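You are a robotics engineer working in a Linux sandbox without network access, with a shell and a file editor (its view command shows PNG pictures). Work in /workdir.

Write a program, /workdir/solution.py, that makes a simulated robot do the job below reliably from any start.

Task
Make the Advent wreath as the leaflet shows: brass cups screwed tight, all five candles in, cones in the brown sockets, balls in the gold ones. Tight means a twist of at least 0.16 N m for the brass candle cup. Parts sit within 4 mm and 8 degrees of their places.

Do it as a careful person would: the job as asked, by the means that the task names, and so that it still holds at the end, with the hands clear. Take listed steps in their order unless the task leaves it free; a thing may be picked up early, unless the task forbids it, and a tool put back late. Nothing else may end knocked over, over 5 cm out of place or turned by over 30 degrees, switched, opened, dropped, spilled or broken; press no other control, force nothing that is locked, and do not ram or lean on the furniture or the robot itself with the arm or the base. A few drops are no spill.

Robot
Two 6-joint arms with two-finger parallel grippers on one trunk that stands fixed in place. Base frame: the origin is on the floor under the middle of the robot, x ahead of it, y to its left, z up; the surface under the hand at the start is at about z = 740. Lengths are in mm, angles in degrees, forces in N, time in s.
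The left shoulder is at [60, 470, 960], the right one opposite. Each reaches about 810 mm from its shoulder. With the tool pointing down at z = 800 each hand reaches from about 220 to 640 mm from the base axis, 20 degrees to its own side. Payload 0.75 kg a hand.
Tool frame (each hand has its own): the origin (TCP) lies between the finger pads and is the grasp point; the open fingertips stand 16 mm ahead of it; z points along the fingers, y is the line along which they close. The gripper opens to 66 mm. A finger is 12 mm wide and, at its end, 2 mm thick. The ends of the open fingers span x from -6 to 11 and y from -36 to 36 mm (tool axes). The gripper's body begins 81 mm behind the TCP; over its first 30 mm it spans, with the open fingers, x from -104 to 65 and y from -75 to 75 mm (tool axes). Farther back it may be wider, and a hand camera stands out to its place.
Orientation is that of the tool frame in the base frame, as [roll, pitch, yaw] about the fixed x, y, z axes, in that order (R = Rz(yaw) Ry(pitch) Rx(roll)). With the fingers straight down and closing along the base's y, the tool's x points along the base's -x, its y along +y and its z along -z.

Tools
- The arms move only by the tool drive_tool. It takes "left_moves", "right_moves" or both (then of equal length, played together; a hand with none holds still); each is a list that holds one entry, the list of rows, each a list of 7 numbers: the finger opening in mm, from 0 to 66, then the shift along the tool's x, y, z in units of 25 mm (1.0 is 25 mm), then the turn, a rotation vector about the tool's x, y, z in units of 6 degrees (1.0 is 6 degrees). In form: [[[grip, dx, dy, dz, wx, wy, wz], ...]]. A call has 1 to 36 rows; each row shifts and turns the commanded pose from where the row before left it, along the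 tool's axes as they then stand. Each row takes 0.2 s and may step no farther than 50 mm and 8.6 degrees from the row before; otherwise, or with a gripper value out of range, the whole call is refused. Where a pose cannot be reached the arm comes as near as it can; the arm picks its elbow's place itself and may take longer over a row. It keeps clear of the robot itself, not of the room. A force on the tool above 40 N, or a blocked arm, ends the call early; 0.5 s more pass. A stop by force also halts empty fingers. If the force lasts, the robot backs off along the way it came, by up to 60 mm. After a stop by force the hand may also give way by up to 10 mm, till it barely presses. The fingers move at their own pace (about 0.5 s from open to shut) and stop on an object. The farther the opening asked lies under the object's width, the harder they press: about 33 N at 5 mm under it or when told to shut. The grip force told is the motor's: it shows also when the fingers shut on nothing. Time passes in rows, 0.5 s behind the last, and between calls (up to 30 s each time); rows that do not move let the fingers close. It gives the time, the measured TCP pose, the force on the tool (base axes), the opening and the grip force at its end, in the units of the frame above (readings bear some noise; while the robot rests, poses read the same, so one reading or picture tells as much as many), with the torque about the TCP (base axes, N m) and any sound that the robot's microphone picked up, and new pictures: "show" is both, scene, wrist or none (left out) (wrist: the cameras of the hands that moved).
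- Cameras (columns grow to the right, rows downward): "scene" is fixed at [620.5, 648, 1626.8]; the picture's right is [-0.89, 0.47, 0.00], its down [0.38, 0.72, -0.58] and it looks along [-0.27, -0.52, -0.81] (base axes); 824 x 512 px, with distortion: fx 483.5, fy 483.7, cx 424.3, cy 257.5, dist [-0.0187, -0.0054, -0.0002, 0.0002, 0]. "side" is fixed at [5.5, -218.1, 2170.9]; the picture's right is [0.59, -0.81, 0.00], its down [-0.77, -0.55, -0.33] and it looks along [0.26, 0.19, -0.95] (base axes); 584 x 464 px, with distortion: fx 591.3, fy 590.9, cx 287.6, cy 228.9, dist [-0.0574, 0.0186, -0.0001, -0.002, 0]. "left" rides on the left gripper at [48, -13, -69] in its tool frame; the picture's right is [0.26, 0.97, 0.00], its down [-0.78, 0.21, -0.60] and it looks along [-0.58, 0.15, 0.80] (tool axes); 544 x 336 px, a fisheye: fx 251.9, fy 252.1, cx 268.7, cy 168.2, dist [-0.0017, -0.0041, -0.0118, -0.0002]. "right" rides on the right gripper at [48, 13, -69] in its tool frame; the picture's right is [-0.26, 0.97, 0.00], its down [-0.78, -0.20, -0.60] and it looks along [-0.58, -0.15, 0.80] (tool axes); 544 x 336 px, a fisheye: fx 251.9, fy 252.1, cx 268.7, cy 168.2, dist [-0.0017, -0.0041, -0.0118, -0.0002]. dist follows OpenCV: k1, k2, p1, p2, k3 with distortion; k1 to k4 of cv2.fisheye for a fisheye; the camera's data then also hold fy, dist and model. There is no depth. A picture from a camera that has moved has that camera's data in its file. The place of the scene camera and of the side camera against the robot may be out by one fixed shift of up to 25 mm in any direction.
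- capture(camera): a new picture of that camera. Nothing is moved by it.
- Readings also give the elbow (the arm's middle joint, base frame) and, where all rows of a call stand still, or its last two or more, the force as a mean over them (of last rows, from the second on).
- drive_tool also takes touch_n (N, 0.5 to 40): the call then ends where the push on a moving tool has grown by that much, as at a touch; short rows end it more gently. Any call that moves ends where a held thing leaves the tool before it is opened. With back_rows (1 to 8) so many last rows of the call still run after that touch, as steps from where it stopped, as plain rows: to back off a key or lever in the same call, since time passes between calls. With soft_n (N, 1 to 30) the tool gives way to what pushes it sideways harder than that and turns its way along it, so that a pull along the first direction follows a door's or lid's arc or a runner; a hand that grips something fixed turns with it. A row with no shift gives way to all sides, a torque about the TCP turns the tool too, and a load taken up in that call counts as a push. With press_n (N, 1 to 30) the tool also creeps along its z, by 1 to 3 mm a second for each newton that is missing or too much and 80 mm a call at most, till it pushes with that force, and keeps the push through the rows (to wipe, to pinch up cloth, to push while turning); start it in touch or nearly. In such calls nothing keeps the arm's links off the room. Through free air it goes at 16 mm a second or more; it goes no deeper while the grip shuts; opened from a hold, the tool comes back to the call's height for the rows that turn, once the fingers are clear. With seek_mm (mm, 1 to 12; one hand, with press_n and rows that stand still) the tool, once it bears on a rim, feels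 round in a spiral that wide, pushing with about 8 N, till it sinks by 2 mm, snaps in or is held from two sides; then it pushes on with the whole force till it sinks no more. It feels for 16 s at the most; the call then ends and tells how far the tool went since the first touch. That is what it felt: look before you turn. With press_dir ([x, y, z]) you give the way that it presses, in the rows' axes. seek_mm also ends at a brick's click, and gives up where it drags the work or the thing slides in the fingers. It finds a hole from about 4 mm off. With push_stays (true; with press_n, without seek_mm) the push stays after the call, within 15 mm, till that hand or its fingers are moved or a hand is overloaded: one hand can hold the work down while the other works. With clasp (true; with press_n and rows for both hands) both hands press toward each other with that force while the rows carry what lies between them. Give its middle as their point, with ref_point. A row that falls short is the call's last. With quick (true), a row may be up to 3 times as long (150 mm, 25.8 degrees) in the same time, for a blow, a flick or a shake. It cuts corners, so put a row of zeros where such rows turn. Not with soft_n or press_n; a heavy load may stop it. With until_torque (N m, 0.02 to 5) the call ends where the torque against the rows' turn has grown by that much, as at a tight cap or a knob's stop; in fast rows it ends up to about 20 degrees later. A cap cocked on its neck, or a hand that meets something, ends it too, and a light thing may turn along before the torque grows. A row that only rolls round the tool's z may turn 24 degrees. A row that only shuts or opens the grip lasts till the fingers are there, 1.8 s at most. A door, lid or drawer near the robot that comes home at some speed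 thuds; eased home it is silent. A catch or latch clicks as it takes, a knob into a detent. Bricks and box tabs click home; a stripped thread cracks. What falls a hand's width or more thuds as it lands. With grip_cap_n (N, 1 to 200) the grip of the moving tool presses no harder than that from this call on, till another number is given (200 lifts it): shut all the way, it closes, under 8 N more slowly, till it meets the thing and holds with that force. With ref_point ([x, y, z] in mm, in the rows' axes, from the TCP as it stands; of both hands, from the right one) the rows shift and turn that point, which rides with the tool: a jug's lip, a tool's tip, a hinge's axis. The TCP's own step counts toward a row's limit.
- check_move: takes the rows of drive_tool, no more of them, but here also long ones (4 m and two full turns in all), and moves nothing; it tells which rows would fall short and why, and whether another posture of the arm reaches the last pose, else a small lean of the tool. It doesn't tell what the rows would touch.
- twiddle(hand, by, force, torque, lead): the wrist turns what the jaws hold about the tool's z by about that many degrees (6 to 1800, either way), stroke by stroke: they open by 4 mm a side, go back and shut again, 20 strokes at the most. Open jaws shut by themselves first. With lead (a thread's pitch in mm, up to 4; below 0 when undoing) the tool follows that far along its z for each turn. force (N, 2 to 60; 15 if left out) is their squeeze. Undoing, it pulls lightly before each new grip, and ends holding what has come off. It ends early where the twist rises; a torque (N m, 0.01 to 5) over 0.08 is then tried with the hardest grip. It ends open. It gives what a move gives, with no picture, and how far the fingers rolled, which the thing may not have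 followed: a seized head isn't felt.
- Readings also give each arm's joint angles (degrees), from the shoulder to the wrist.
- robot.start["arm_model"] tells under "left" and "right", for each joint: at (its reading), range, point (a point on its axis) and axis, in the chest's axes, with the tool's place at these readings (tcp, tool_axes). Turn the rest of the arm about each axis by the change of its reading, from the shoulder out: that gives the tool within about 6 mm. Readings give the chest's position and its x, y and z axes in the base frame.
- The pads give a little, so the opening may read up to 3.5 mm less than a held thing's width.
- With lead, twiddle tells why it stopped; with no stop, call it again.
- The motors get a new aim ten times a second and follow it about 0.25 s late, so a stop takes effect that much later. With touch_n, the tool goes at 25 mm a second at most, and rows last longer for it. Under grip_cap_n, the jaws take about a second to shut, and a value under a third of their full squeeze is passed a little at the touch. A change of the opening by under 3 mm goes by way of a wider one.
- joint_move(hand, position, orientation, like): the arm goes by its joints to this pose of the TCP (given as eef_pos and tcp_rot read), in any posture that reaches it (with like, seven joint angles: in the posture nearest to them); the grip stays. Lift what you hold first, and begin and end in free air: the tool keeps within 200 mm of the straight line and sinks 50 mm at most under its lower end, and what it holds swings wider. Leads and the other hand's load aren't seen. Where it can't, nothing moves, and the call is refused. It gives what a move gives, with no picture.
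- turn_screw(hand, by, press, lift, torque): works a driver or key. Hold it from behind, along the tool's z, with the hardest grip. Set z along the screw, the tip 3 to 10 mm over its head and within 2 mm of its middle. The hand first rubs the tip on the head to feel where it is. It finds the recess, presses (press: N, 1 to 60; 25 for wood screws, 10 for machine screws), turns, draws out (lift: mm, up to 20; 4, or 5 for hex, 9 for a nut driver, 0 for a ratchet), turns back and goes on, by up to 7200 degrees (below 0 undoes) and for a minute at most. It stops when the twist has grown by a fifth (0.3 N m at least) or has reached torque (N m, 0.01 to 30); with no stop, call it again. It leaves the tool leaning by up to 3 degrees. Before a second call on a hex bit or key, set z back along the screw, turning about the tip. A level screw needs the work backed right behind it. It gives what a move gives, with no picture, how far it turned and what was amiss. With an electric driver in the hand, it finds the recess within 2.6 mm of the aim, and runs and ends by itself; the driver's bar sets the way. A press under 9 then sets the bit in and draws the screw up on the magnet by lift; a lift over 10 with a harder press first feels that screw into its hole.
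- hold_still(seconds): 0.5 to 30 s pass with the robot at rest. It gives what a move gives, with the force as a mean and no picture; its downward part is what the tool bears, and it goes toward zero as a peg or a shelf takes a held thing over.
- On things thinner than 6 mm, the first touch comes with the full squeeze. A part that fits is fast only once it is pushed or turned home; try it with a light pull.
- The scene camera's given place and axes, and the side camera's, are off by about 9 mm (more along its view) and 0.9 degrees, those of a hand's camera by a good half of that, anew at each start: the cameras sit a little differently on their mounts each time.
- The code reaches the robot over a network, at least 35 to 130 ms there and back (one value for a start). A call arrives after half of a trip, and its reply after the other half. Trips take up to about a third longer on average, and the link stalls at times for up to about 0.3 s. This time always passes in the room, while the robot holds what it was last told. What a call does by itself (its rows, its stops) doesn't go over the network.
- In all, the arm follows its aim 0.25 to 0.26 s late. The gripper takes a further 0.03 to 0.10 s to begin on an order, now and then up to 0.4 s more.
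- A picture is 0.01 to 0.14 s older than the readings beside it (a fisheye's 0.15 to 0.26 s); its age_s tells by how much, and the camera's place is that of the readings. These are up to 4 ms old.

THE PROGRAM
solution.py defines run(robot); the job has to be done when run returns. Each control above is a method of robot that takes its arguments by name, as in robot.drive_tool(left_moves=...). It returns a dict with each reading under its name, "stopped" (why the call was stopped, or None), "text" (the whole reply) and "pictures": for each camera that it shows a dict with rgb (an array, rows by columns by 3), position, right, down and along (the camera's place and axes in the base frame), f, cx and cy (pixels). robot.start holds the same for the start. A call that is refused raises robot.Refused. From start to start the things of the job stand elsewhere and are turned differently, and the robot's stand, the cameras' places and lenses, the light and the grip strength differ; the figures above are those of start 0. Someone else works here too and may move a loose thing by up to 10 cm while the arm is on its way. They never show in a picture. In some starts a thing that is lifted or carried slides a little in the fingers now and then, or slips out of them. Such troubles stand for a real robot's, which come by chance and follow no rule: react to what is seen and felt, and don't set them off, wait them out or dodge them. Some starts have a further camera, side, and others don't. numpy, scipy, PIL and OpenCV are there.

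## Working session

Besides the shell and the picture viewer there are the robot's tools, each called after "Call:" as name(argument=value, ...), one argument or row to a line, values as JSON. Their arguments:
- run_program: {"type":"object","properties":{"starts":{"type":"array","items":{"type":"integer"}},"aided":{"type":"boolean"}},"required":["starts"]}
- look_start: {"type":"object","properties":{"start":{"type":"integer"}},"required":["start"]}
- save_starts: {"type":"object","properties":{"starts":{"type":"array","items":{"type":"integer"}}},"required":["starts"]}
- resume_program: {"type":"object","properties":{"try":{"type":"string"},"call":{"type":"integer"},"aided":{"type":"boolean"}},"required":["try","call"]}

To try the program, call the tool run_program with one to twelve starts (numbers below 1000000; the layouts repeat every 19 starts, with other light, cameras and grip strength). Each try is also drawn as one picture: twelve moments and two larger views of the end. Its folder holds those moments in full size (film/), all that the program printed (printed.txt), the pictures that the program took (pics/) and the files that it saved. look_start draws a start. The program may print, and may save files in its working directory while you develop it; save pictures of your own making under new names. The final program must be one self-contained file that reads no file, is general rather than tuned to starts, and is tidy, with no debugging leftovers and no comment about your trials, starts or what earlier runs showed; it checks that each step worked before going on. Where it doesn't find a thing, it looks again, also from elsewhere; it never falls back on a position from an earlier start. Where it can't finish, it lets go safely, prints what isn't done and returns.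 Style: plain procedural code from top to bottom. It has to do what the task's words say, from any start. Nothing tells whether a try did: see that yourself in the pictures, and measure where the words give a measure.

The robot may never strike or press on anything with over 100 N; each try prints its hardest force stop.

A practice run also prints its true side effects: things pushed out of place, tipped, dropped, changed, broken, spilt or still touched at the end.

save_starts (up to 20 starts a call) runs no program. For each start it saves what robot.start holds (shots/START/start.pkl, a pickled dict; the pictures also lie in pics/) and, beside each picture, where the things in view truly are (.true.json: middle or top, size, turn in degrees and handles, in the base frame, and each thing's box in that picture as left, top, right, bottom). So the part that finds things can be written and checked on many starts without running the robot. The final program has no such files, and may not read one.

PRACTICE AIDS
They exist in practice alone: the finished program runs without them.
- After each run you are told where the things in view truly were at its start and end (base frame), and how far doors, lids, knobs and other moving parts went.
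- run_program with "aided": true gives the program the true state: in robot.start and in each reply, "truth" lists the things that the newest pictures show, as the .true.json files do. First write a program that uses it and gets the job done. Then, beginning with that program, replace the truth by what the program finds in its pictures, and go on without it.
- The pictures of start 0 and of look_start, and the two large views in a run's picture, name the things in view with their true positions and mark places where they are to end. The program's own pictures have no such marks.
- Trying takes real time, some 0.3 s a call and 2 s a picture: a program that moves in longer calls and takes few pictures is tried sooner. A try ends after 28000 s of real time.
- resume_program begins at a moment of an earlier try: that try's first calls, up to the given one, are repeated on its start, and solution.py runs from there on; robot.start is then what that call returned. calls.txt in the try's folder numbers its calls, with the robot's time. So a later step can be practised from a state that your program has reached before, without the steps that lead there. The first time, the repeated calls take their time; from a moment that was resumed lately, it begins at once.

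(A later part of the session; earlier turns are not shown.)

```bash
cd /workdir/dev; cat p3_vision.py p4_ring.py
```

```text
# ---------------------------------------------------------------- pictures

# Corners of one finger: tool x, distance outward from its pad, tool z.
FINGER = np.array([(9, 0, 17.5), (-0.5, 0, 17), (9, 2, 17), (-0.5, 2, 17), (-15, 0, -45), (22, 0, -45),
                   (20, 16, -28), (-12, 16, -28), (22, 40, -45), (-20, 40, -45), (-22, 0, -80), (25, 0, -80),
                   (25, 42, -80), (-22, 42, -80)], float)


def project(view, points):
    """Fisheye pixel positions of points in the base frame."""
    Q = (np.asarray(points, float) - view["c"]) @ view["R"]
    r = np.hypot(Q[..., 0], Q[..., 1]) + 1e-9
    angle = np.arctan2(r, Q[..., 2])
    a2, d = np.minimum(angle, 1.35) ** 2, view["dist"]
    s = angle * (1 + a2 * (d[0] + a2 * (d[1] + a2 * (d[2] + a2 * d[3])))) / r
    return np.stack([view["cx"] + view["f"] * Q[..., 0] * s, view["cy"] + view["fy"] * Q[..., 1] * s], -1)


def sample(image, uv, border=cv2.BORDER_CONSTANT):
    uv = np.asarray(uv, np.float32)
    return cv2.remap(image, uv[..., 0], uv[..., 1], cv2.INTER_LINEAR, borderMode=border)


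def ramp(x, low, high):
    return np.clip((x - low) / (high - low), 0, 1)


def table_colour(rgb):
    """The wood's colour in this camera, as a reference for white balance and brightness."""
    x = rgb[::3, ::3].reshape(-1, 3).astype(float) + 1
    warm, yellow = np.log(x[:, 0] / x[:, 1]), np.log(x[:, 1] / x[:, 2])
    wood = (x[:, 1] > 60) & (warm > -0.03) & (warm < 0.4) & (yellow > 0.13) & (yellow < 0.6)
    return np.median(x[wood], 0) if wood.sum() > 100 else np.array([170.0, 148.0, 115.0])


def colour_maps(rgb, wood):
    """How much each pixel looks like each material, from 0 to 1."""
    x = cv2.GaussianBlur(rgb.astype(np.float32), (0, 0), 0.7) / np.float32(wood) + 0.05
    warm, yellow, light = np.log(x[..., 0] / x[..., 1]), np.log(x[..., 1] / x[..., 2]), x.mean(2)
    gold = ramp(yellow, 0.1, 0.45) * ramp(warm, -0.2, -0.05) * ramp(warm, 0.7, 0.45)
    green = ramp(warm, -0.12, -0.3)
    return {"gold": gold,
            "shiny": np.maximum(gold, ramp(light, 0.5, 0.9) * ramp(warm, -0.3, -0.15)),
            "brown": ramp(warm, -0.12, 0.18),
            "green": green * ramp(light, 0.9, 0.6),
            "stem": ramp(light, 0.5, 0.25) * ramp(warm, 0.0, -0.12),
            "cone": ramp(warm - 0.3 * (light - 0.35), 0.03, 0.14) * ramp(yellow, 0.55, 0.35) * ramp(warm, 0.7, 0.5),
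            "red": ramp(warm, 0.45, 0.8),
            "timber": ramp(warm, 0.06, 0.13) * ramp(warm, 0.6, 0.45) * ramp(yellow, 0.45, 0.3) * ramp(light, 0.45, 0.6),
            "wax": ramp(warm + yellow, 0.08, -0.2) * ramp(light, 0.3, 0.5),
            "card": ramp(yellow, -0.05, -0.13) * ramp(light, 0.35, 0.55)}


def paint(view, mask, points, value, grow=0):
    """Fill the picture of the convex hull of these points."""
    pairs = points[:, None] + (points[None] - points[:, None]) * np.linspace(0, 0.5, 5)[:, None, None, None]
    uv = project(view, pairs.reshape(-1, 3) if len(points) < 20 else points)
    hull = cv2.convexHull(np.clip(uv, -2000, 2000).round().astype(np.int32))
    cv2.fillConvexPoly(mask, hull, float(value))
    if grow:
        cv2.polylines(mask, [hull], True, float(value), 2 * grow)


def place_camera(view):
    """Set the camera's true pose, and what the fingers hide, from the arm's calibration."""
    arm = ARM[view["hand"]]
    view["tool"] = p, R = forward(view["hand"], view["q"] + arm["offset"])
    view["c"], view["R"] = p + R @ arm["camera"][0], R @ arm["camera"][1]
    rows, columns = view["image"].shape[:2]
    free = np.zeros((rows, columns), np.uint8)
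    cv2.circle(free, (columns // 2, rows // 2), columns // 2 - 12, 1, -1)
    free[:3] = free[-3:] = 0
    for side in (1, -1):
        corners = FINGER * [1, side, 1] + [0, side * view["width"] / 2, 0]
        for part in (corners[:8], corners[4:]):
            paint(view, free, p + part @ R.T, 0, grow=2)
    view["free"] = free
    return view


def make_view(hand, picture, q, width):
    view = {key: picture[key] for key in ("f", "fy", "cx", "cy", "dist")}
    view.update(hand=hand, q=q.copy(), width=width, image=picture["rgb"].astype(np.float32),
                maps=colour_maps(picture["rgb"], ARM[hand]["wood"]))
    return place_camera(view)


def look(hand):
    """A picture from the resting hand."""
    arm = ARM[hand]
    drive(hand, [arm["q"]], rest=1)
    picture = WORLD["robot"].capture(camera=hand)["pictures"][hand]
    return make_view(hand, picture, arm["q"], arm["width"])


# ---------------------------------------------------------------- outline fitting

def radial(a):
    return np.stack([np.cos(a), np.sin(a), 0 * a], -1)


def oriented(points, tangents, normals, eye):
    """For edge points, the outward directions square to both the edge and the line of sight."""
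    outward = unit(np.cross(points - eye, tangents))
    return points, outward * np.sign((outward * normals).sum(1))[:, None]


def silhouette(profile, eye, step):
    """Outline of a body of revolution; its profile lists (radius, height) from the bottom up."""
    profile = np.array(profile, float)
    away, toward = np.hypot(eye[0], eye[1]) + 1e-6, np.arctan2(eye[1], eye[0])
    d = np.diff(profile, axis=0)
    length = np.hypot(d[:, 0], d[:, 1])
    out, up = d[:, 1] / length, -d[:, 0] / length
    points, tangents, normals = [], [], []
    for i in range(len(d)):
        if abs(out[i]) > 1e-6:
            n = max(1, round(length[i] / step))
            r, z = (profile[i] + np.outer((np.arange(n) + 0.5) / n, d[i])).T
            cosine = (r - up[i] / out[i] * (eye[2] - z)) / away
            seen = np.abs(cosine) < 1
            for side in (1, -1):
                e = radial(toward + side * np.arccos(cosine[seen]))
                points.append(e * r[seen, None] + np.outer(z[seen], UP))
                tangents.append(e * d[i, 0] + d[i, 1] * UP)
                normals.append(e * out[i] + up[i] * UP)
        if i and d[i - 1, 0] * d[i, 1] > d[i - 1, 1] * d[i, 0]:
            r, z = profile[i]
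            n = max(8, int(2 * np.pi * r / step))
            a = (np.arange(n) + 0.5) * 2 * np.pi / n
            facing = [out[k] * (away * np.cos(a) - r) + up[k] * (eye[2] - z) for k in (i - 1, i)]
            e = radial(a[facing[0] * facing[1] < 0] + toward)
            points.append(e * r + z * UP)
            tangents.append(np.cross(UP, e))
            normals.append(e * (out[i] + out[i - 1]) + (up[i] + up[i - 1]) * UP)
    P, M = oriented(np.concatenate(points), np.concatenate(tangents), np.concatenate(normals), eye)
    outer = ~pierces(profile, eye, P + 0.3 * M)
    return P[outer], M[outer]


def pierces(profile, eye, points):
    """Whether the sight lines through these points meet the body of revolution."""
    profile = np.array(profile, float)
    slices = np.concatenate([profile[:-1] + np.diff(profile, axis=0) * s for s in (0, 0.25, 0.5, 0.75)])
    ray = points - eye
    reach = (slices[:, 1] - eye[2]) / np.where(np.abs(ray[:, 2:]) < 1e-6, 1e-6, ray[:, 2:])
    return ((np.hypot(eye[0] + reach * ray[:, :1], eye[1] + reach * ray[:, 1:2]) < slices[:, 0]) & (reach > 0)).any(1)


def circle(radius, z, eye, step):
    n = max(8, int(2 * np.pi * radius / step))
    e = radial(np.arange(n) * 2 * np.pi / n)
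    return oriented(e * radius + z * UP, np.cross(UP, e), e, eye)


def tube(radius, bottom, top):
    return [(0, bottom), (radius, bottom), (radius, top), (0, top)]


def find_edges(view, material, uv, normal, span):
    """Along each normal: where the material ends (pixels from uv), and how clearly; "any" takes any contrast."""
    t = np.arange(-span - 3, span + 3.01, 0.5)
    grid = uv[:, None] + normal[:, None] * t[:, None]
    colour = sample(view["image"], grid, cv2.BORDER_REPLICATE)
    values = np.log(colour + 12) if material == "any" else \
        sample(view["maps"][material], grid, cv2.BORDER_REPLICATE)[..., None]
    total = np.pad(np.cumsum(values, 1), ((0, 0), (1, 0), (0, 0)))
    i = np.arange(6, len(t) - 6)
    drop = (total[:, i] - total[:, i - 5] - total[:, i + 6] + total[:, i + 1]) / 5
    drop = np.linalg.norm(drop, axis=2) / (np.linalg.norm(drop, axis=2) + 0.15) if material == "any" else drop[..., 0]
    rows = np.arange(len(uv))
    best = np.argmax(drop * (1 - 0.3 * (t[i] / span) ** 2), 1)
    window = colour[rows[:, None], best[:, None] + np.arange(13)]
    contrast = window[:, -3:].mean(1) - window[:, :3].mean(1)
    slope = np.maximum(0, (np.diff(window, axis=1) * contrast[:, None]).sum(2)) ** 2 + 1e-6
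    return t[best + 6] + (slope * (np.arange(12) - 5.5) / 2).sum(1) / slope.sum(1), drop[rows, best]


def match_edges(view, edges, p, R, span):
    """Per visible edge point: its miss in pixels, its weight and the miss's rate with the pose."""
    parts = [e for e in edges((view["c"] - p) @ R) if len(e[0])]
    P = p + np.concatenate([e[0] for e in parts]) @ R.T
    M = np.concatenate([e[1] for e in parts]) @ R.T
    material = np.concatenate([[e[2]] * len(e[0]) for e in parts])
    label = np.concatenate([[e[3]] * len(e[0]) for e in parts])
    uv = project(view, P)
    seen = sample(view["free"], uv[None])[0] > 0
    if "depth" in view:
        seen &= sample(view["depth"], uv[None].round())[0] > np.linalg.norm(P - view["c"], axis=1)
    P, M, material, label, uv = P[seen], M[seen], material[seen], label[seen], uv[seen]
    along = unit(project(view, P + 0.1 * unit(np.cross(M, P - view["c"]))) - uv)
    rate = (project(view, P + 0.1 * M) - uv) / 0.1
    rate -= along * (rate * along).sum(1)[:, None]
    miss, clear = np.zeros(len(P)), np.zeros(len(P))
    for name in set(material):
        m = material == name
        miss[m], clear[m] = find_edges(view, name, uv[m], unit(rate[m]), span)
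    J = np.hstack([M, np.cross(P - p, M)]) * np.linalg.norm(rate, axis=1)[:, None]
    return miss, ramp(clear, 0.15, 0.45), J, label, uv


def doubt(place, turn):
    """Information matrix of a pose known to so many mm and degrees, per axis."""
    return np.diag(1 / np.r_[np.ones(3) * place, np.radians(np.ones(3) * turn)] ** 2)


def fit(views, edges, p, R, prior, spans=(10, 6, 4, 3), slack=1.0, centre=None):
    """Move a body until its edges lie on those in the pictures; slack is the model's roughness in pixels."""
    p0, R0 = (p, R) if centre is None else centre
    for span in spans:
        miss, weight, J, label, uv = [np.concatenate(x) for x in zip(*[match_edges(v, edges, p, R, span) for v in views])]
        x, x0 = np.zeros(6), np.r_[p - p0, to_vector(R @ R0.T)]
        for k in range(5):
            scale = max(0.6 * slack, span / (2 + k))
            w = weight / (1 + ((miss - J @ x) / scale) ** 2) ** 2 / scale ** 2 / 4
            information = J.T @ (J * w[:, None])
            x = np.linalg.solve(information + prior, J.T @ (w * miss) - prior @ x0)
        p, R = p + x[:3], from_vector(x[3:]) @ R
    good = (np.abs(miss - J @ x) < 1.3 * slack) & (weight > 0.3)
    return {"p": p, "R": R, "good": good, "count": int(good.sum()), "share": good.sum() / (len(good) + 1),
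            "label": label, "uv": uv, "information": information,
            "spread": np.sqrt(np.diag(np.linalg.inv(information + prior)))}


# ---------------------------------------------------------------- the ring

# Twelve places round the ring, 30 degrees apart: brown socket, gold socket, stud, and so on.
RING_RADIUS, SOCKET_TOP, WASHER_TOP = 122.0, 38.0, 21.5
PLACES = RING_RADIUS * radial(np.radians(30.0 * np.arange(12) - 15))
CENTRE = 12
SOCKET, DISH = tube(7.4, 19.7, SOCKET_TOP), tube(30.8, 7.4, 22.4)


def spot(place, height):
    """The point at this height above the table over a place of the ring."""
    p, R = WORLD["ring"]
    return np.r_[p[:2], TABLE + height] + (0 if place == CENTRE else R @ PLACES[place])


def mounted(kind):
    """The parts of this kind on the ring, by place."""
    return {t["place"]: t for t in WORLD["things"] if t["kind"] == kind and t["place"] is not None}


def set_ring(p, R):
    """Take a new pose of the ring; what is on it goes along."""
    WORLD["ring"] = np.r_[p[:2], TABLE], level(R)
    for thing in WORLD["things"]:
        if thing["place"] is not None:
            thing["p"] = spot(thing["place"], SEAT[thing["kind"]])


def ring_edges(eye):
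    """The edges of the ring and its cups, in its frame (origin on the table)."""
    cups, edges = mounted("cup"), []
    for k, place in enumerate(PLACES):
        local = eye - place
        step = np.linalg.norm(local - 30 * UP) / 84
        if k % 3 < 2:
            P, M = silhouette(SOCKET, local, step)
            edges.append((P + place, M, "shiny" if k % 3 else "brown", k))
        elif k in cups:
            P, M = silhouette(SHAPE["cup"], local - SEAT["cup"] * UP, 1.4 * step)
            edges.append((P + place + SEAT["cup"] * UP, M, "gold", k))
        else:
            P, M = circle(11.0, WASHER_TOP, local, step)
            edges.append((P + place, M, "shiny", k))
    step = np.linalg.norm(eye) / 50
    edges.append((*silhouette(DISH, eye, step), "gold", CENTRE))
    for k in range(4):
        along, across = rot_z(k * np.pi / 2).T[:2]
        for out in (across, -across):
            top = eye @ out < 11.8
            P = np.outer(np.arange(38, 76, step), along) + 11.8 * out + 6.9 * top * UP
            P, M = oriented(P, along, out + (UP if top else -UP), eye)
            keep = ~pierces(DISH, eye, P)
            edges.append((P[keep], M[keep], "green", CENTRE + 1))
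    return edges


def top_view(view, material, xs, ys, z):
    """A material's map laid out on a level plane, and where the picture shows that plane."""
    X, Y = np.meshgrid(xs, ys, indexing="ij")
    uv = project(view, np.stack([X, Y, np.full_like(X, z)], -1))
    seen = sample(view["free"], uv).astype(np.float32)
    return sample(view["maps"][material], uv) * seen, seen


def search_ring(view):
    """Find the ring anywhere on the table in one picture from above; None if it is not there."""
    xs, ys = np.arange(100.0, 750, 3), np.arange(-450.0, 400, 3)
    green, seen = top_view(view, "green", xs, ys, TABLE + 20)
    r = np.hypot(*np.meshgrid(np.arange(-60, 61) * 3.0, np.arange(-60, 61) * 3.0))
    band, beside = (r > 95) & (r < 150), ((r > 40) & (r < 80)) | ((r > 165) & (r < 180))
    score = cv2.filter2D(green, -1, np.float32(band / band.sum() - beside / beside.sum()), borderType=cv2.BORDER_CONSTANT)
    i, j = np.unravel_index(np.argmax(score), score.shape)
    if score[i, j] < 0.15:
        return None
    maps = [cv2.GaussianBlur(top_view(view, m, xs, ys, TABLE + z)[0], (0, 0), 1.5)
            for m, z in (("brown", 32), ("gold", 30), ("gold", 22))]
    maps[0] = maps[0] - 2 * maps[1]
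    guesses = []
    for yaw in to_vector(WORLD["ring"][1])[2] + np.radians(np.arange(-45, 45, 2.5)):
        spots = PLACES @ rot_z(yaw).T / 3
        di, dj = np.meshgrid(np.arange(-6, 7), np.arange(-6, 7), indexing="ij")
        total = sum(sample(maps[k % 3], np.stack([j + dj + s[1], i + di + s[0]], -1)) for k, s in enumerate(spots))
        n = np.argmax(total)
        guesses.append((total.flat[n], yaw, xs[i] + 3 * di.flat[n], ys[j] + 3 * dj.flat[n]))
    fits = [fit([view], ring_edges, np.array([x, y, TABLE]), rot_z(yaw), doubt(12, 3), (8, 6, 4, 3, 3))
            for _, yaw, x, y in sorted(guesses, reverse=True)[:3]]
    best = max(fits, key=lambda f: f["count"])
    return best if best["share"] > 0.5 and best["count"] > 60 else None


def level(R):
    """The turn about the vertical that is nearest to these axes."""
    return rot_z(np.arctan2(R[1, 0] - R[0, 1], R[0, 0] + R[1, 1]))


def solve_calibration():
    """Both arms' joint offsets and camera mounts, and the ring's pose, that explain all sightings of the ring."""
    ring_p, ring_R = WORLD["ring"]
    per_arm = np.r_[np.radians([2.0, 0.7, 0.7, 2.5, 2.5, 3.0]), [5.0] * 3, np.radians([0.6] * 3)]
    expected = np.r_[per_arm, per_arm, 50, 50, 0.2]

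    def unpack(y):
        x = y * expected
        arms = {hand: (e[:6], ARM[hand]["mount"][0] + e[6:9], from_vector(e[9:]) @ ARM[hand]["mount"][1])
                for hand, e in zip(SIDE, (x[:12], x[12:24]))}
        return arms, (np.array([ring_p[0] + x[24], ring_p[1] + x[25], TABLE]), rot_z(x[26]) @ ring_R)

    def misfit(y):
        arms, (p1, R1) = unpack(y)
        errors = [y]
        for hand, q, seen_p, seen_R, weight in WORLD["sightings"]:
            offset, camera_p, camera_R = arms[hand]
            p, R = forward(hand, q + offset)
            c, C = p + R @ camera_p, R @ camera_R
            turn = C @ seen_R @ R1.T
            errors.append(weight @ np.r_[c + C @ seen_p - p1, (turn - turn.T)[[2, 0, 1], [1, 2, 0]] / 2])
        return np.concatenate(errors)

    solved = least_squares(misfit, np.r_[WORLD["calibration"], 0, 0, 0], loss="soft_l1", f_scale=2.5, max_nfev=12).x
    WORLD["calibration"], WORLD["misfit"] = solved[:24], np.sqrt(np.mean(misfit(solved) ** 2))
    arms, WORLD["ring"] = unpack(solved)
    for hand, arm in ARM.items():
        arm["offset"], arm["camera"] = arms[hand][0], arms[hand][1:]
        arm["p"], arm["R"] = forward(hand, arm["q"] + arm["offset"])


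def sighting(view, found):
    """The ring's pose in the camera's frame, with a weight that allows for the arm's play."""
    lever = np.eye(6)
    lever[:3, 3:] = np.cross(np.eye(3), found["p"] - view["c"]).T
    covariance = np.linalg.inv(found["information"] + doubt(50, 20)) + lever @ np.linalg.inv(doubt(0.4, 0.12)) @ lever.T
    weight = np.linalg.cholesky(np.linalg.inv(covariance)).T
    return view["hand"], view["q"], (found["p"] - view["c"]) @ view["R"], view["R"].T @ found["R"], weight


def add_sighting(view, first):
    """Find the ring in a picture and improve the calibration with it."""
    found = None if first else fit([view], ring_edges, *WORLD["ring"], doubt(12, 3), (12, 8, 5, 3, 3))
    if found is None or found["share"] < 0.6:
        found = search_ring(view)
    if found is None:
        return False
    if not WORLD["sightings"]:
        set_ring(found["p"], found["R"])
    WORLD["sightings"].append(sighting(view, found))
    solve_calibration()
    hand = view["hand"]; DEBUG(hand, 'cal', view, found, np.degrees(ARM[hand]['offset']), ARM[hand]['camera'][0], WORLD['ring'][0], WORLD['misfit'])
    return True


def sight_ring(hand):
    """Look at the ring from several postures; returns how often it was seen."""
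    seen = 0
    # distance short of the ring's centre, height above the table, turn from the arm's bearing, pitch
    for back, height, turn, pitch in ((120, 230, 0, -8), (110, 190, 0, 0), (80, 170, -65, 0), (90, 145, -30, 20),
                                      (110, 140, 0, 35), (90, 145, 30, 20), (80, 170, 65, 0), (110, 140, 0, 0),
                                      (170, 250, -45 * SIDE[OTHER[hand]], -10)):
        centre = WORLD["ring"][0]
        yaw = bearing(hand, centre)
        R = pointing(yaw + turn, pitch)
        p = centre - back * radial(np.radians(yaw)) + height * UP
        while joints_for(hand, p + 15 * radial(np.radians(yaw)), R) is None and np.linalg.norm(p - centre) < 400:
            p = p - 10 * radial(np.radians(yaw))
        swing(hand, p, R)
        seen += add_sighting(look(hand), first=seen == 0)
    swing(hand, *parking(hand))
    return seen


def calibrate():
    """Solve for both arms' and cameras' errors; begin anew if the sightings do not agree."""
    swing("left", *parking("left"))
    for _ in range(3):
        WORLD.update(sightings=[], calibration=np.zeros(24))
        if min(sight_ring("right"), sight_ring("left")) >= 5 and WORLD["misfit"] < 3:
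            return
    raise Trouble("the ring was not seen well enough")


def begin(robot):
    start = robot.start
    WORLD.update(robot=robot, things=[], boxes={}, surveys=0,
                 ring=(np.array([400.0, -50.0, TABLE]), np.eye(3)),
                 leaflet=(np.array([620.0, -50.0, TABLE]), np.eye(3)))
    for hand in SIDE:
        picture = start["pictures"][hand]
        p, R = read_pose(start, hand)
        axes = Rotation.from_matrix(np.array([picture["right"], picture["down"], picture["along"]]).T).as_matrix()
        mount = R.T @ (np.array(picture["position"]) - p), R.T @ axes
        ARM[hand] = {"offset": np.zeros(6), "bias": np.zeros(6), "mount": mount, "camera": mount,
                     "grip": OPEN, "held": None, "wood": table_colour(picture["rgb"])}
    note(start)
    for hand, arm in ARM.items():
        arm["command"] = arm["q"] - droop(hand, arm["q"])
        anchor(hand)
```

```bash
cd /workdir/dev; cat p5_things.py
```

```text
# ---------------------------------------------------------------- the parts

# A part is a dict: kind, p (the middle of its foot), axis (foot to top), place (on the ring, or None), home.
PICKS = ("cone", "ball")
BELONGS = {"cup": (2, 5, 8, 11), "pillar": (CENTRE,), "cone": (0, 3, 6, 9), "ball": (1, 4, 7, 10),
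           "candle": (2, 5, 8, 11)}
COLOUR = {"cup": "gold", "pillar": "wax", "cone": "cone", "ball": "gold", "candle": "red"}
SHAPE = {"cup": [(0, 0), (20, 0), (20, 12), (14, 12), (14, 36), (0, 36)],
         "pillar": [(0, 0), (25, 0), (25, 95), (19.5, 100), (0, 100)],
         "cone": [(0, 24), (9, 25), (14.5, 31), (16, 39), (14.5, 49), (11, 57), (6.5, 64), (3, 69), (0, 69)],
         "ball": [(19 * np.sin(a), 48 - 19 * np.cos(a)) for a in np.radians(np.arange(0, 181, 15))],
         "candle": [(0, 0), (10.5, 0), (10.5, 20), (7.2, 142), (5, 150), (0, 150)]}
STEM = tube(2.75, 0, 26)
# Each part as a few balls along its axis: height and radius.
BLOBS = {"cup": [(8, 18), (26, 14)], "pillar": [(25, 24), (55, 24), (85, 22)], "cone": [(38, 15), (55, 11)],
         "ball": [(48, 19)], "candle": [(50, 9), (80, 8), (110, 8), (140, 7)]}
MIDDLE = {"cup": 20.0, "pillar": 75.0, "cone": 42.0, "ball": 48.0, "candle": 90.0}
# The angles from upright at which a part can rest.
TILTS = {"cup": (0, 104, 180), "pillar": (0, 90), "cone": (0, 70), "ball": (0, 70), "candle": (0, 91)}
# Heights above the table of a part's foot: where it meets its place, and where it ends.
MOUTH = {"cup": 30.5, "pillar": 22.4, "cone": 38.0, "ball": 38.0, "candle": 58.0}
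SEAT = {"cup": 22.0, "pillar": 10.0, "cone": 20.0, "ball": 20.0, "candle": 35.0}
# The wooden holders: length, width and height.
BOXES = {"rack": (224.0, 62.0, 32.0), "block": (256.0, 130.0, 25.0)}
RACK_FLOOR = 6.0
LEAFLET_WIDTH, LEAFLET_LEAN, LEAFLET_HEIGHT = 424.0, np.radians(18), 285.0


def new_part(kind, p, axis=UP, place=None):
    return {"kind": kind, "p": p, "axis": axis, "place": place, "home": False}


def forget(thing):
    WORLD["things"] = [t for t in WORLD["things"] if t is not thing]


def standing(thing):
    return thing["axis"][2] > 0.95


def axes_along(axis):
    side = unit(np.cross(UP, axis) + [0, 1e-6, 0])
    return np.array([np.cross(side, axis), side, axis]).T


def slices(kind):
    """A part's radius and height at close steps, with its stem or wick."""
    profile = np.array(SHAPE[kind][1:-1][::3 if kind == "ball" else 1], float)
    if kind in PICKS:
        profile = np.vstack([STEM[1], (STEM[1][0], 23), profile, (4, SHAPE[kind][-1][1])])
    elif kind != "cup":
        profile = np.vstack([profile, (2, profile[-1, 1] + 8)])
    steps = [np.linspace(a, b, int((b[1] - a[1]) / 20) + 1, endpoint=False) for a, b in zip(profile, profile[1:])]
    return np.vstack(steps + [profile[-1]])


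SLICES = {kind: slices(kind) for kind in SHAPE}


def held_part(hand, tool=None):
    """What the hand holds, as a part in the base frame."""
    held, (p, R) = ARM[hand]["held"], tool or here(hand)
    return new_part(held["kind"], p + R @ held["p"], R @ held["axis"])


def pieces(thing):
    """A part as convex pieces, each a set of points."""
    rim = radial(np.arange(10) * np.pi / 5)
    hoops = [thing["p"] + (r * rim + z * UP) @ axes_along(thing["axis"]).T for r, z in SLICES[thing["kind"]]]
    return [np.vstack(pair) for pair in zip(hoops, hoops[1:])]


def with_depth(view, ignore=None, hold=True):
    """The picture together with a map of how far one sees before some known part is in the way."""
    things = [t for t in WORLD["things"] if t is not ignore]
    if hold and ARM[view["hand"]]["held"]:
        things.append(held_part(view["hand"], view["tool"]))
    depth = np.full(view["free"].shape, 1e4, np.float32)
    blocks = [(np.linalg.norm(points - view["c"], axis=1).max() + 8, points) for t in things for points in pieces(t)
              if ((points - view["c"]) @ view["R"][:, 2]).min() > 0]
    for distance, points in sorted(blocks, key=lambda block: -block[0]):
        paint(view, depth, points, distance, grow=2)
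    return dict(view, depth=depth)


def part_edges(kind, above=-1.0):
    """The edges of a part from some height up, in a frame that lies at its middle."""
    def edges(eye):
        step = np.linalg.norm(eye) / 90
        eye = eye + MIDDLE[kind] * UP
        P, M = silhouette(SHAPE[kind], eye, step)
        found = [(P, M, COLOUR[kind], 0)]
        if kind == "pillar":
            top = P[:, 2] > 94
            rim, outward = circle(*SHAPE[kind][2], eye, step)
            near = ((eye - rim) * rim)[:, :2].sum(1) > 0
            found = [(P[top], M[top], "wax", 0), (P[~top], M[~top], "any", 0), (rim[near], outward[near], "any", 0)]
        if kind in PICKS:
            P, M = silhouette(STEM, eye, step / 2)
            keep = (P[:, 2] < 21) & ~pierces(SHAPE[kind], eye, P + 3 * UP)
            found.append((P[keep], M[keep], "stem", 1))
        return [(P[P[:, 2] > above] - MIDDLE[kind] * UP, M[P[:, 2] > above], *rest) for P, M, *rest in found]
    return edges


def fit_part(views, thing, prior, off_by, above=-1.0):
    """Fit a part's outline; the result's p and axis are those of a part."""
    kind = thing["kind"]
    middle = thing["p"] + MIDDLE[kind] * thing["axis"]
    scale = max(v["f"] / np.linalg.norm(v["c"] - middle) for v in views)
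    spans = np.clip(np.round(off_by * scale * np.array([1.3, 0.8, 0.45, 0.25, 0.15])), 3, 40)
    found = fit(views, part_edges(kind, above), middle, axes_along(thing["axis"]), prior, spans,
                slack=max(1.0, scale * (1.2 if kind == "cone" else 0.35)))
    found["axis"] = found["R"][:, 2]
    found["p"] = found["p"] - MIDDLE[kind] * found["axis"]
    return found


def fit_resting(views, thing, off_by):
    """Fit a part that rests about where it is thought to be."""
    kind, above = thing["kind"], -1.0
    if thing["place"] is not None:
        prior, above = doubt([off_by, off_by, 2.0], 3.0), MOUTH[kind] - SEAT[kind] - 10 * (kind == "cup")
    elif not standing(thing):
        prior = doubt([off_by, off_by, 3.0], [3.0, 3.0, 10.0])
    else:
        prior, above = doubt([off_by, off_by, 1.0], 0.7), 30.0 if kind == "candle" else -1.0
    return fit_part(views, thing, prior, off_by, above)


# ---------------------------------------------------------------- surveying the table

def colour_at(views, material, groups):
    """A material's mean strength at each group of points; a picture counts where it shows all of them."""
    total, weight = 0.0, 0.15
    for view in views:
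        uv = project(view, groups)
        seen = sample(view["free"], uv).min(1) * (300 / np.linalg.norm(groups[:, 0] - view["c"], axis=1)) ** 2
        total, weight = total + seen * sample(view["maps"][material], uv).mean(1), weight + seen
    return total / weight


def votes(views, kind, feet, axis):
    """How much the pictures look as if a part were at each of these spots."""
    total, weight = np.zeros(len(feet)), np.full(len(feet), 0.15)
    for view in views:
        inside, outside = [], []
        for z, r in BLOBS[kind]:
            centre = feet + z * axis
            sight = unit(centre - view["c"])
            side = unit(np.cross(sight, axis))
            rise = np.cross(side, sight)
            inside += [centre + 0.6 * r * d for d in (side, -side, rise, -rise)]
            outside += [centre + (r + 7) * d for d in (side, -side)]
            if z == BLOBS[kind][-1][0]:
                outside.append(centre + (r + 14) * rise)
            if z == BLOBS[kind][0][0] and kind != "candle":
                outside.append(centre - (r + 14) * rise)
        uv = project(view, np.stack(inside + outside, 1))
        value, n = sample(view["maps"][COLOUR[kind]], uv), len(inside)
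        seen = sample(view["free"], uv[:, :n]).min(1) * (300 / np.linalg.norm(feet - view["c"], axis=1)) ** 2
        total += seen * (value[:, :n].mean(1) - value[:, n:].mean(1))
        weight += seen
    return total / weight


def box_distance(name, points):
    """How far points are from a wooden holder: sideways, and above it."""
    p, R = WORLD["boxes"][name]
    local = (points - p) @ R
    return (np.abs(local[:, :2]) - np.array(BOXES[name][:2]) / 2).max(1), local[:, 2] - BOXES[name][2]


def ground_under(points):
    """The height above the table of what a part would rest on at these points."""
    height = 20.0 * (np.abs(np.linalg.norm((points - WORLD["ring"][0])[:, :2], axis=1) - RING_RADIUS) < 32)
    for name in WORLD["boxes"]:
        height[box_distance(name, points)[0] < 0] = BOXES[name][2]
    return height


def tilted(heading, tilt):
    return rot_z(np.radians(heading)) @ rot_y(np.radians(tilt)) @ UP


def nearest_views(views, thing):
    """The three closest pictures that show a part clear of the fingers."""
    points = [thing["p"] + z * thing["axis"] + r * d for z, r in BLOBS[thing["kind"]] for d in (*np.eye(3), *-np.eye(3))]
    return sorted(views, key=lambda v: np.linalg.norm(v["c"] - thing["p"])
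                  + 1e3 * (1 - sample(v["free"], project(v, points)[None]).mean()))[:3]


def turn_to_stem(views, thing, tilt):
    """Swing a lying pick about its middle till its stem is where the pictures show one."""
    middle = thing["p"] + MIDDLE[thing["kind"]] * thing["axis"]
    axes = np.array([tilted(heading, tilt) for heading in range(0, 360, 4)])
    stems = middle + axes[:, None] * (np.arange(4.0, 21, 4) - MIDDLE[thing["kind"]])[:, None]
    thing["axis"] = axes[np.argmax(colour_at(views, "stem", stems))]
    thing["p"] = middle - MIDDLE[thing["kind"]] * thing["axis"]


def candidates(views, kind, tilt, most):
    """The likeliest poses of a kind of part that rests at this tilt, each checked by its outline."""
    X, Y = np.meshgrid(np.arange(PLATFORM_EDGE + 10, 800, 5.0), np.arange(-740.0, 700, 5.0))
    middles = np.stack([X.ravel(), Y.ravel(), np.full(X.size, TABLE)], -1)
    ground = ground_under(middles)
    if kind == "candle" and tilt == 0:
        ground[ground == BOXES["rack"][2]] = RACK_FLOOR
    sine, cosine = np.sin(np.radians(tilt)), np.cos(np.radians(tilt))
    middles[:, 2] += ground + (SLICES[kind] @ [sine, -cosine]).max() + MIDDLE[kind] * cosine
    middles = middles[leaflet_distance(middles) > 5]
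    strength = np.concatenate([colour_at(views, COLOUR[kind], m[:, None]) for m in np.array_split(middles, 3)])
    middles = middles[np.argsort(-strength)[:max(1, min(4000, np.sum(strength > 0.3)))]]
    axes = [tilted(heading, tilt) for heading in range(0, 360, 20 if tilt % 180 else 360)]
    score = np.array([votes(views, kind, middles - MIDDLE[kind] * axis, axis) for axis in axes])
    found = []
    while len(found) < most and score.max() > 0.12:
        i, j = np.unravel_index(np.argmax(score), score.shape)
        score[:, np.linalg.norm(middles - middles[j], axis=1) < 34] = 0
        guesses = [new_part(kind, middles[j] - MIDDLE[kind] * axes[i], axes[i])]
        near = nearest_views(views, guesses[0])
        if tilt % 180 and kind in PICKS:
            guesses[0].update({key: fit_resting(near, guesses[0], 6)[key] for key in ("p", "axis")})
            turn_to_stem(near, guesses[0], tilt)
        elif tilt % 180:
            length = SHAPE[kind][-1][1]
            guesses.append(new_part(kind, guesses[0]["p"] + length * axes[i], axes[(i + 9) % 18]))
        outline = max((fit_resting(near, guess, 7) for guess in guesses), key=lambda f: f["share"])
        found.append(dict(new_part(kind, outline["p"], outline["axis"] if tilt else UP),
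                          share=outline["share"] * (0.8 if tilt else 1)))
    return found


def likelihood(views, thing):
    return thing["share"] * votes(views, thing["kind"], thing["p"][None], thing["axis"])[0]


def explain(views, thing):
    """Add a part to the known ones and wipe it from the pictures' colour maps."""
    WORLD["things"].append(thing)
    for view in views:
        for points in pieces(thing):
            if ((points - view["c"]) @ view["R"][:, 2]).min() > 0:
                paint(view, view["maps"][COLOUR[thing["kind"]]], points, 0, grow=1)


def list_parts(views):
    """Find all parts anew: first those on the ring, then the loose ones, likeliest first."""
    before, WORLD["things"] = WORLD["things"], [t for t in WORLD["things"] if t["place"] is not None]
    seated = []
    for kind, places in BELONGS.items():
        for place in places:
            known = mounted(kind).get(place)
            thing = known or new_part(kind, spot(place, SEAT[kind]), place=place)
            outline = fit_resting([with_depth(v, thing) for v in nearest_views(views, thing)], thing, 3)
            thing["share"] = outline["share"]
            DEBUG('seated?', kind, place, known is not None, outline, likelihood(views, thing))
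            if (known and kind == "cup" and known["home"]) or likelihood(views, thing) > (0.08 if known else 0.3):
                seated.append(thing)
    WORLD["things"] = []
    for thing in seated:
        explain(views, thing)
    missing = {kind: len(places) - len(mounted(kind)) for kind, places in BELONGS.items()}
    found = [c for kind, n in missing.items() if n for tilt in TILTS[kind] for c in candidates(views, kind, tilt, n + 4)]
    while found:
        scores = [likelihood(views, c) for c in found]
        thing = found.pop(int(np.argmax(scores)))
        if max(scores) < 0.08:
            break
        DEBUG('part', thing['kind'], thing['p'], thing['axis'], thing['share'], max(scores))
        explain(views, thing)
        missing[thing["kind"]] -= 1
        found = [c for c in found if missing[c["kind"]]]


def find_boxes(views):
    """Place the candle rack and the pick block by their redder wood."""
    xs, ys = np.arange(100.0, 800, 5), np.arange(-740.0, 700, 5)
    layers = [top_view(view, "timber", xs, ys, TABLE + 28) for view in views]
    timber = sum(colour for colour, _ in layers) / (sum(seen for _, seen in layers) + 0.1)
    around = np.stack([*np.meshgrid(np.arange(-32, 33) * 5.0, np.arange(-32, 33) * 5.0, indexing="ij")], -1)
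    table = np.stack(np.meshgrid(xs, ys, [TABLE], indexing="ij"), -1).reshape(-1, 3)
    for name, (length, width, _) in BOXES.items():
        best = []
        for yaw in np.radians(np.arange(0, 180, 3)):
            gap = (np.abs(around @ rot_z(yaw)[:2, :2]) - [length / 2, width / 2]).max(-1)
            inside, border = gap < 0, (gap > 0) & (gap < 20)
            score = cv2.filter2D(timber, -1, np.float32(inside / inside.sum() - border / border.sum()),
                                 borderType=cv2.BORDER_CONSTANT)
            best.append((score.max(), yaw, int(score.argmax())))
        score, yaw, i = max(best)
        DEBUG('box', name, table[i], np.degrees(yaw), score)
        if score > 0.15:
            WORLD["boxes"][name] = table[i], rot_z(yaw)
            timber[box_distance(name, table)[0].reshape(timber.shape) < 15] = 0


def leaflet_distance(points):
    """How far points are from the leaflet, a tent card whose frame lies amid its front foot."""
    p, R = WORLD["leaflet"]
    x, y, z = np.moveaxis((points - p) @ R, -1, 0)
    depth = LEAFLET_HEIGHT * np.tan(LEAFLET_LEAN)
    face = (np.abs(x - depth) - depth) * np.cos(LEAFLET_LEAN) + z * np.sin(LEAFLET_LEAN)
    gaps = np.array([np.maximum(face, z - LEAFLET_HEIGHT), np.abs(y) - LEAFLET_WIDTH / 2])
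    return np.where(gaps.min(0) > 0, np.hypot(*gaps), gaps.max(0))


def find_leaflet(views):
    """Place the leaflet where white card meets the table along its foot and both its sides."""
    slope, half = np.array([np.sin(LEAFLET_LEAN), 0, np.cos(LEAFLET_LEAN)]), LEAFLET_WIDTH / 2
    across = np.array([0.0, 1.0, 0.0])
    rim = [(y * across, -slope) for y in np.linspace(-190, 190, 12)]
    rim += [(s * half * across + h * slope, s * across) for s in (1, -1) for h in (10, 25, 40, 55, 70)]
    P, out = (np.array(x) for x in zip(*rim))
    X, Y = np.meshgrid(np.arange(480.0, 760, 6), np.arange(-300.0, 240, 10))
    feet = np.stack([X.ravel(), Y.ravel(), np.full(X.size, TABLE)], -1)
    best = []
    for yaw in np.radians(np.arange(-21, 22, 3)):
        score = np.zeros(len(feet))
        for view in views:
            uv = [project(view, feet[:, None] + (P + d * out) @ rot_z(yaw).T) for d in (-6, 8)]
            white = [sample(view["maps"]["card"], u) for u in uv]
            score += ((white[0] - white[1]) * sample(view["free"], uv[0]) * sample(view["free"], uv[1])).sum(1)
        best.append((score.max(), yaw, int(score.argmax())))
    score, yaw, i = max(best)
    WORLD["leaflet"] = feet[i], rot_z(yaw)
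    DEBUG('leaflet', feet[i], np.degrees(yaw), score)


def find_ring(views):
    """Place the ring by these pictures, wherever it is now."""
    views = [with_depth(view) for view in views]
    found = fit(views, ring_edges, *WORLD["ring"], doubt([10, 10, 2], [1, 1, 4]), (12, 8, 5, 3, 3))
    if found["share"] < 0.55:
        found = max(filter(None, map(search_ring, views)), key=lambda f: f["count"], default=None)
    if found is None:
        raise Trouble("the ring was not found")
    DEBUG('find ring', found, np.degrees(to_vector(found['R'])))
    set_ring(found["p"], found["R"])


def survey():
    """Look over the whole table with both hands, from somewhat different places each time."""
    dx, dy, turn = ((0, 0, 0), (-30, 35, 25), (15, -35, -25))[WORLD["surveys"] % 3]
    WORLD["surveys"] += 1
    views, of_ring = [], []
    for hand in sorted(SIDE, key=parked):
        s = SIDE[hand]
        for x, y, yaw, pitch in ((310, 70, -30, -8), (290, 210, -20, -10), (450, 270, 0, 0), (460, 450, 0, 0),
                                 (290, 460, 0, -15), (270, 380, -60, -15)):
            travel(hand, np.array([x + dx, s * (y + dy), 1000.0]), pointing(s * (yaw + turn), pitch), OPEN)
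            views.append(look(hand))
            DEBUG('survey', views[-1])
        of_ring += views[-6:-4]
        park(hand)
    find_ring(of_ring)
    find_leaflet([view for k, view in enumerate(views) if k % 6 < 4])
    find_boxes(views)
    list_parts(views)
    DEBUG('surveyed', views[-1])
```

```bash
cd /workdir/dev; cat p6_plan.py
```

```text
# ---------------------------------------------------------------- keeping clear

PLATFORM_EDGE, PLATFORM_TOP = 181.0, 835.0
WALL_FROM_RING = 620.0
CRUISE = TABLE + 150
# Sections of a finger: tool z, least and greatest tool x, inner and outer face beyond the pad.
FINGER_SECTIONS = [(16, -2, 9, 0, 2), (5, -6, 12, 0.5, 7), (-8, -11, 15, 1, 13), (-22, -17, 19, 2, 19),
                   (-36, -22, 24, 3, 25), (-50, -28, 28, 4, 28), (-65, -26, 22, 4, 26)]
FINGER_BALLS = np.array([(x, y, z, 1) for z, x0, x1, *faces in FINGER_SECTIONS for y in faces
                         for x in np.linspace(x0, x1, int((x1 - x0) / 14) + 2)], float)
BODY_BALLS = np.array([(x, y, -85, 13) for x in (-16, 10) for y in np.linspace(-65, 65, 9)]
                      + [(x, y, -117, 21) for x in (-100, -72) for y in (-10, 10)]
                      + [(-45, 0, -122, 16), (-8, 0, -118, 30), (0, 0, -160, 42), (0, 0, -200, 40)], float)


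def arm_balls(hand, q, width, held=None):
    """Balls (x, y, z, radius) that cover the hand, what it holds and the forearm."""
    p, R, joints, _ = chain(hand, q + ARM[hand]["offset"])
    side = -13 * SIDE[hand]
    finger = FINGER_BALLS + [0, width / 2, 0, 0]
    balls = [finger, finger * [1, -1, 1, 1], BODY_BALLS, [(55, side, -83, 13), (35, side, -90, 12)]]
    if held:
        balls.append([(*(held["p"] + max(z, 0.7 * r) * held["axis"]), r) for r, z in SLICES[held["kind"]]])
    balls = np.concatenate(balls)
    balls[:, :3] = p + balls[:, :3] @ R.T
    forearm = [(*(joints[3] + s * (joints[2] - joints[3])), 42) for s in (0.2, 0.4, 0.6, 0.8, 1.0)]
    return np.vstack([balls, forearm])


def posts(ignore=None):
    """The ring and the parts, as upright cylinders (x, y, radius, top)."""
    rows = [(*spot(k, 0)[:2], 7.5, TABLE + SOCKET_TOP) for k in range(12) if k % 3 < 2]
    rows += [(*spot(k, 0)[:2], 36, TABLE + 21) for k in range(12)] + [(*spot(CENTRE, 0)[:2], 31, TABLE + 23)]
    for thing in WORLD["things"]:
        if thing is not ignore:
            lean, widest = np.hypot(*thing["axis"][:2]), 0
            for r, z in SLICES[thing["kind"]][::-1]:
                x, y, z = thing["p"] + z * thing["axis"]
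                if r > widest or not standing(thing):
                    rows.append((x, y, r, z + r * lean))
                widest = max(widest, r)
    return np.array(rows)


def clearance_gauge(hand, width, ignore=None, held=None, other_too=False):
    """A function of the joint angles: the least gap between this arm and everything else."""
    cylinders, other = posts(ignore), ARM[OTHER[hand]]
    beside = arm_balls(OTHER[hand], other["q"], other["width"])[::2]

    def clearance(q):
        balls = arm_balls(hand, q, width, held)
        P, r = balls[:, :3], balls[:, 3]
        out = cdist(P[:, :2], cylinders[:, :2]) - cylinders[:, 2]
        over = P[:, 2:] - cylinders[:, 3]
        gaps = [np.where((out > 0) & (over > 0), np.sqrt(out ** 2 + over ** 2), np.maximum(out, over)).min(1),
                np.maximum(P[:, 0] - PLATFORM_EDGE, P[:, 2] - PLATFORM_TOP), P[:, 2] - TABLE + 8,
                P[:, 1] - WORLD["wall"], leaflet_distance(P)]
        gaps += [np.maximum(*box_distance(name, P)) + 3 for name in WORLD["boxes"]]
        if other_too:
            gaps.append((cdist(P, beside[:, :3]) - beside[:, 3]).min(1) - 10)
        return (np.min(gaps, 0) - r).min()
    return clearance


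def upward(hand, q, height):
    """Joint angles straight up to a tool height, drawing in where the arm gets too short."""
    p, R = forward(hand, q + ARM[hand]["offset"])
    path = [q]
    for z in np.linspace(p[2], height, int(max(0, height - p[2] + 20) / 25) + 1)[1:]:
        p[2] = z
        for _ in range(12):
            q = joints_for(hand, p, R)
            if q is not None and np.abs(q - path[-1]).max() < 0.5:
                path.append(q)
                break
            p = p - 5 * radial(path[-1][0])
        else:
            break
    return path


def travel(hand, p, R, grip=None):
    """Go up, across and down to a pose, by the lowest way that keeps clear of everything."""
    arm = ARM[hand]
    goal = joints_for(hand, p, R)
    if goal is None:
        raise Trouble("the %s hand cannot reach %s" % (hand, np.round(p)))
    clearance = clearance_gauge(hand, max(arm["width"], grip or 0), held=arm["held"], other_too=True)
    leaving, arriving = min(clearance(arm["q"]), 14) - 4, min(clearance(goal), 14) - 4
    lowest = CRUISE if not arm["held"] and np.linalg.norm((p - arm["p"])[:2]) > 70 else 0
    ways = []
    for height in np.arange(max(p[2], arm["p"][2], lowest), 1160, 25):
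        up, down = upward(hand, arm["q"], height), upward(hand, goal, height)[::-1]
        ends = min([clearance(q) - leaving for q in up] + [clearance(q) - arriving for q in down])
        for drawn_in in (0, 1, 2):
            middle = (up[-1] + down[0]) / 2 + drawn_in * np.radians([0, -12, 14, 0, 0, 0])
            across = between(hand, up[-1], middle) + between(hand, middle, down[0]) if drawn_in else \
                between(hand, up[-1], down[0])
            margin = min([ends] + [clearance(q) - 20 for q in [up[-1]] + across])
            ways.append((margin, up[1:] + across + down[1:]))
            if margin >= 0:
                break
        if margin >= 0:
            break
    margin, path = max(ways, key=lambda way: way[0])
    if margin < 0: DEBUG('   tight way', margin, leaving, arriving)
    if margin < -12:
        raise Trouble("the %s hand has no clear way to %s" % (hand, np.round(p)))
    stopped = follow(hand, path, grip)
    if stopped:
        raise Trouble("the %s hand was stopped: %s" % (hand, stopped))


def parked(hand):
    return bool(np.linalg.norm(ARM[hand]["p"] - parking(hand)[0]) < 30)


def park(hand):
    if not parked(hand):
        travel(hand, *parking(hand))


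# ---------------------------------------------------------------- choosing grasps

# Where the pads meet a part (height on its axis, and how far ahead of the tool's origin), and its width there.
GRIP = {"cup": (26.0, 8.0, 28.0), "pillar": (80.0, 2.0, 50.0), "cone": (40.0, 4.0, 31.0), "ball": (48.0, 2.0, 38.0),
        "candle": (90.0, 9.0, 17.0)}
# Angles between tool and part at which the hand's camera sees the part's foot, the best first.
ANGLES = {"cup": (0, 12, 24), "pillar": (0, 10, 20), "cone": (20, 30, 40), "ball": (20, 30, 40), "candle": (10, 0, 20)}
LYING_ANGLES = (40, 50, 60, 70, 80, 90)


def opening(kind):
    return min(OPEN, GRIP[kind][2] + 22)


def grip_point(thing, R):
    height, ahead, _ = GRIP[thing["kind"]]
    return thing["p"] + height * thing["axis"] - ahead * R[:, 2]


def hover_point(thing, R):
    """The point back along the tool where the fingertips are clear of a part."""
    kind = thing["kind"]
    over = SHAPE[kind][-1][1] - GRIP[kind][0] if standing(thing) else GRIP[kind][2] / 2
    return grip_point(thing, R) - (over + 38 - GRIP[kind][1]) * R[:, 2]


def best_pose(hand, thing, attitudes, ignore):
    """Of these tool attitudes the one that best comes to a part and lifts it: (merit, attitude), or None."""
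    clearance = clearance_gauge(hand, opening(thing["kind"]), ignore)
    options = []
    for R in attitudes:
        p, hover = grip_point(thing, R), hover_point(thing, R)
        postures = [joints_for(hand, point, R) for point in (p, (p + hover) / 2, hover, p + 50 * UP)]
        if any(q is None or q[4] < np.radians(18) or np.abs(q[[3, 5]]).max() > np.radians(162) for q in postures):
            continue
        stretch = max(0, 42 - np.degrees(postures[0][2]), 32 - np.degrees(postures[3][2]))
        gap = min(clearance(q) for q in postures)
        if gap > 2:
            options.append((min(gap, 12) - abs(np.degrees(postures[0][5])) / 50 - stretch / 3, R))
    return max(options, key=lambda option: option[0], default=None)


def choose_grasp(hand, thing, angle, ignore):
    """The best attitude of the tool at this angle to a part: (merit, attitude), or None."""
    x, y, z = thing["axis"]
    if standing(thing):
        attitudes = [pointing(bearing(hand, thing["p"]) + turn, angle) for turn in range(-150, 151, 15)]
    else:
        pitch = angle - np.degrees(np.arccos(z))
        attitudes = [pointing(np.degrees(np.arctan2(y, x)), pitch)] * bool(abs(pitch) < 50)
    return best_pose(hand, thing, attitudes, ignore)


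def choose_seating(hand, kind, place, angle, ignore=None):
    return choose_grasp(hand, new_part(kind, spot(place, SEAT[kind])), angle, ignore)


def best_route(things, places):
    """The best way to take one of these parts to one of these places: (hand, part, angle, place), or None."""
    routes, seatings = [], {}
    for thing in things:
        kind = thing["kind"]
        for hand in SIDE:
            for rank, angle in enumerate(ANGLES[kind] if standing(thing) else LYING_ANGLES):
                grasp = choose_grasp(hand, thing, angle, thing)
                for place in places if grasp else ():
                    key = hand, angle, place, thing["place"]
                    if key not in seatings:
                        seatings[key] = choose_seating(hand, kind, place, angle, thing)
                    if seatings[key]:
                        merits = grasp[0], seatings[key][0]
                        routes.append((min(merits) + 0.3 * max(merits) - 0.7 * rank - 2 * thing.get("misses", 0),
                                       (hand, thing, angle, place)))
    DEBUG('routes', len(routes), [(round(float(m), 1), r[0], r[2], r[3]) for m, r in sorted(routes, key=lambda r: -r[0])[:2]])
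    return max(routes, key=lambda route: route[0])[1] if routes else None
```

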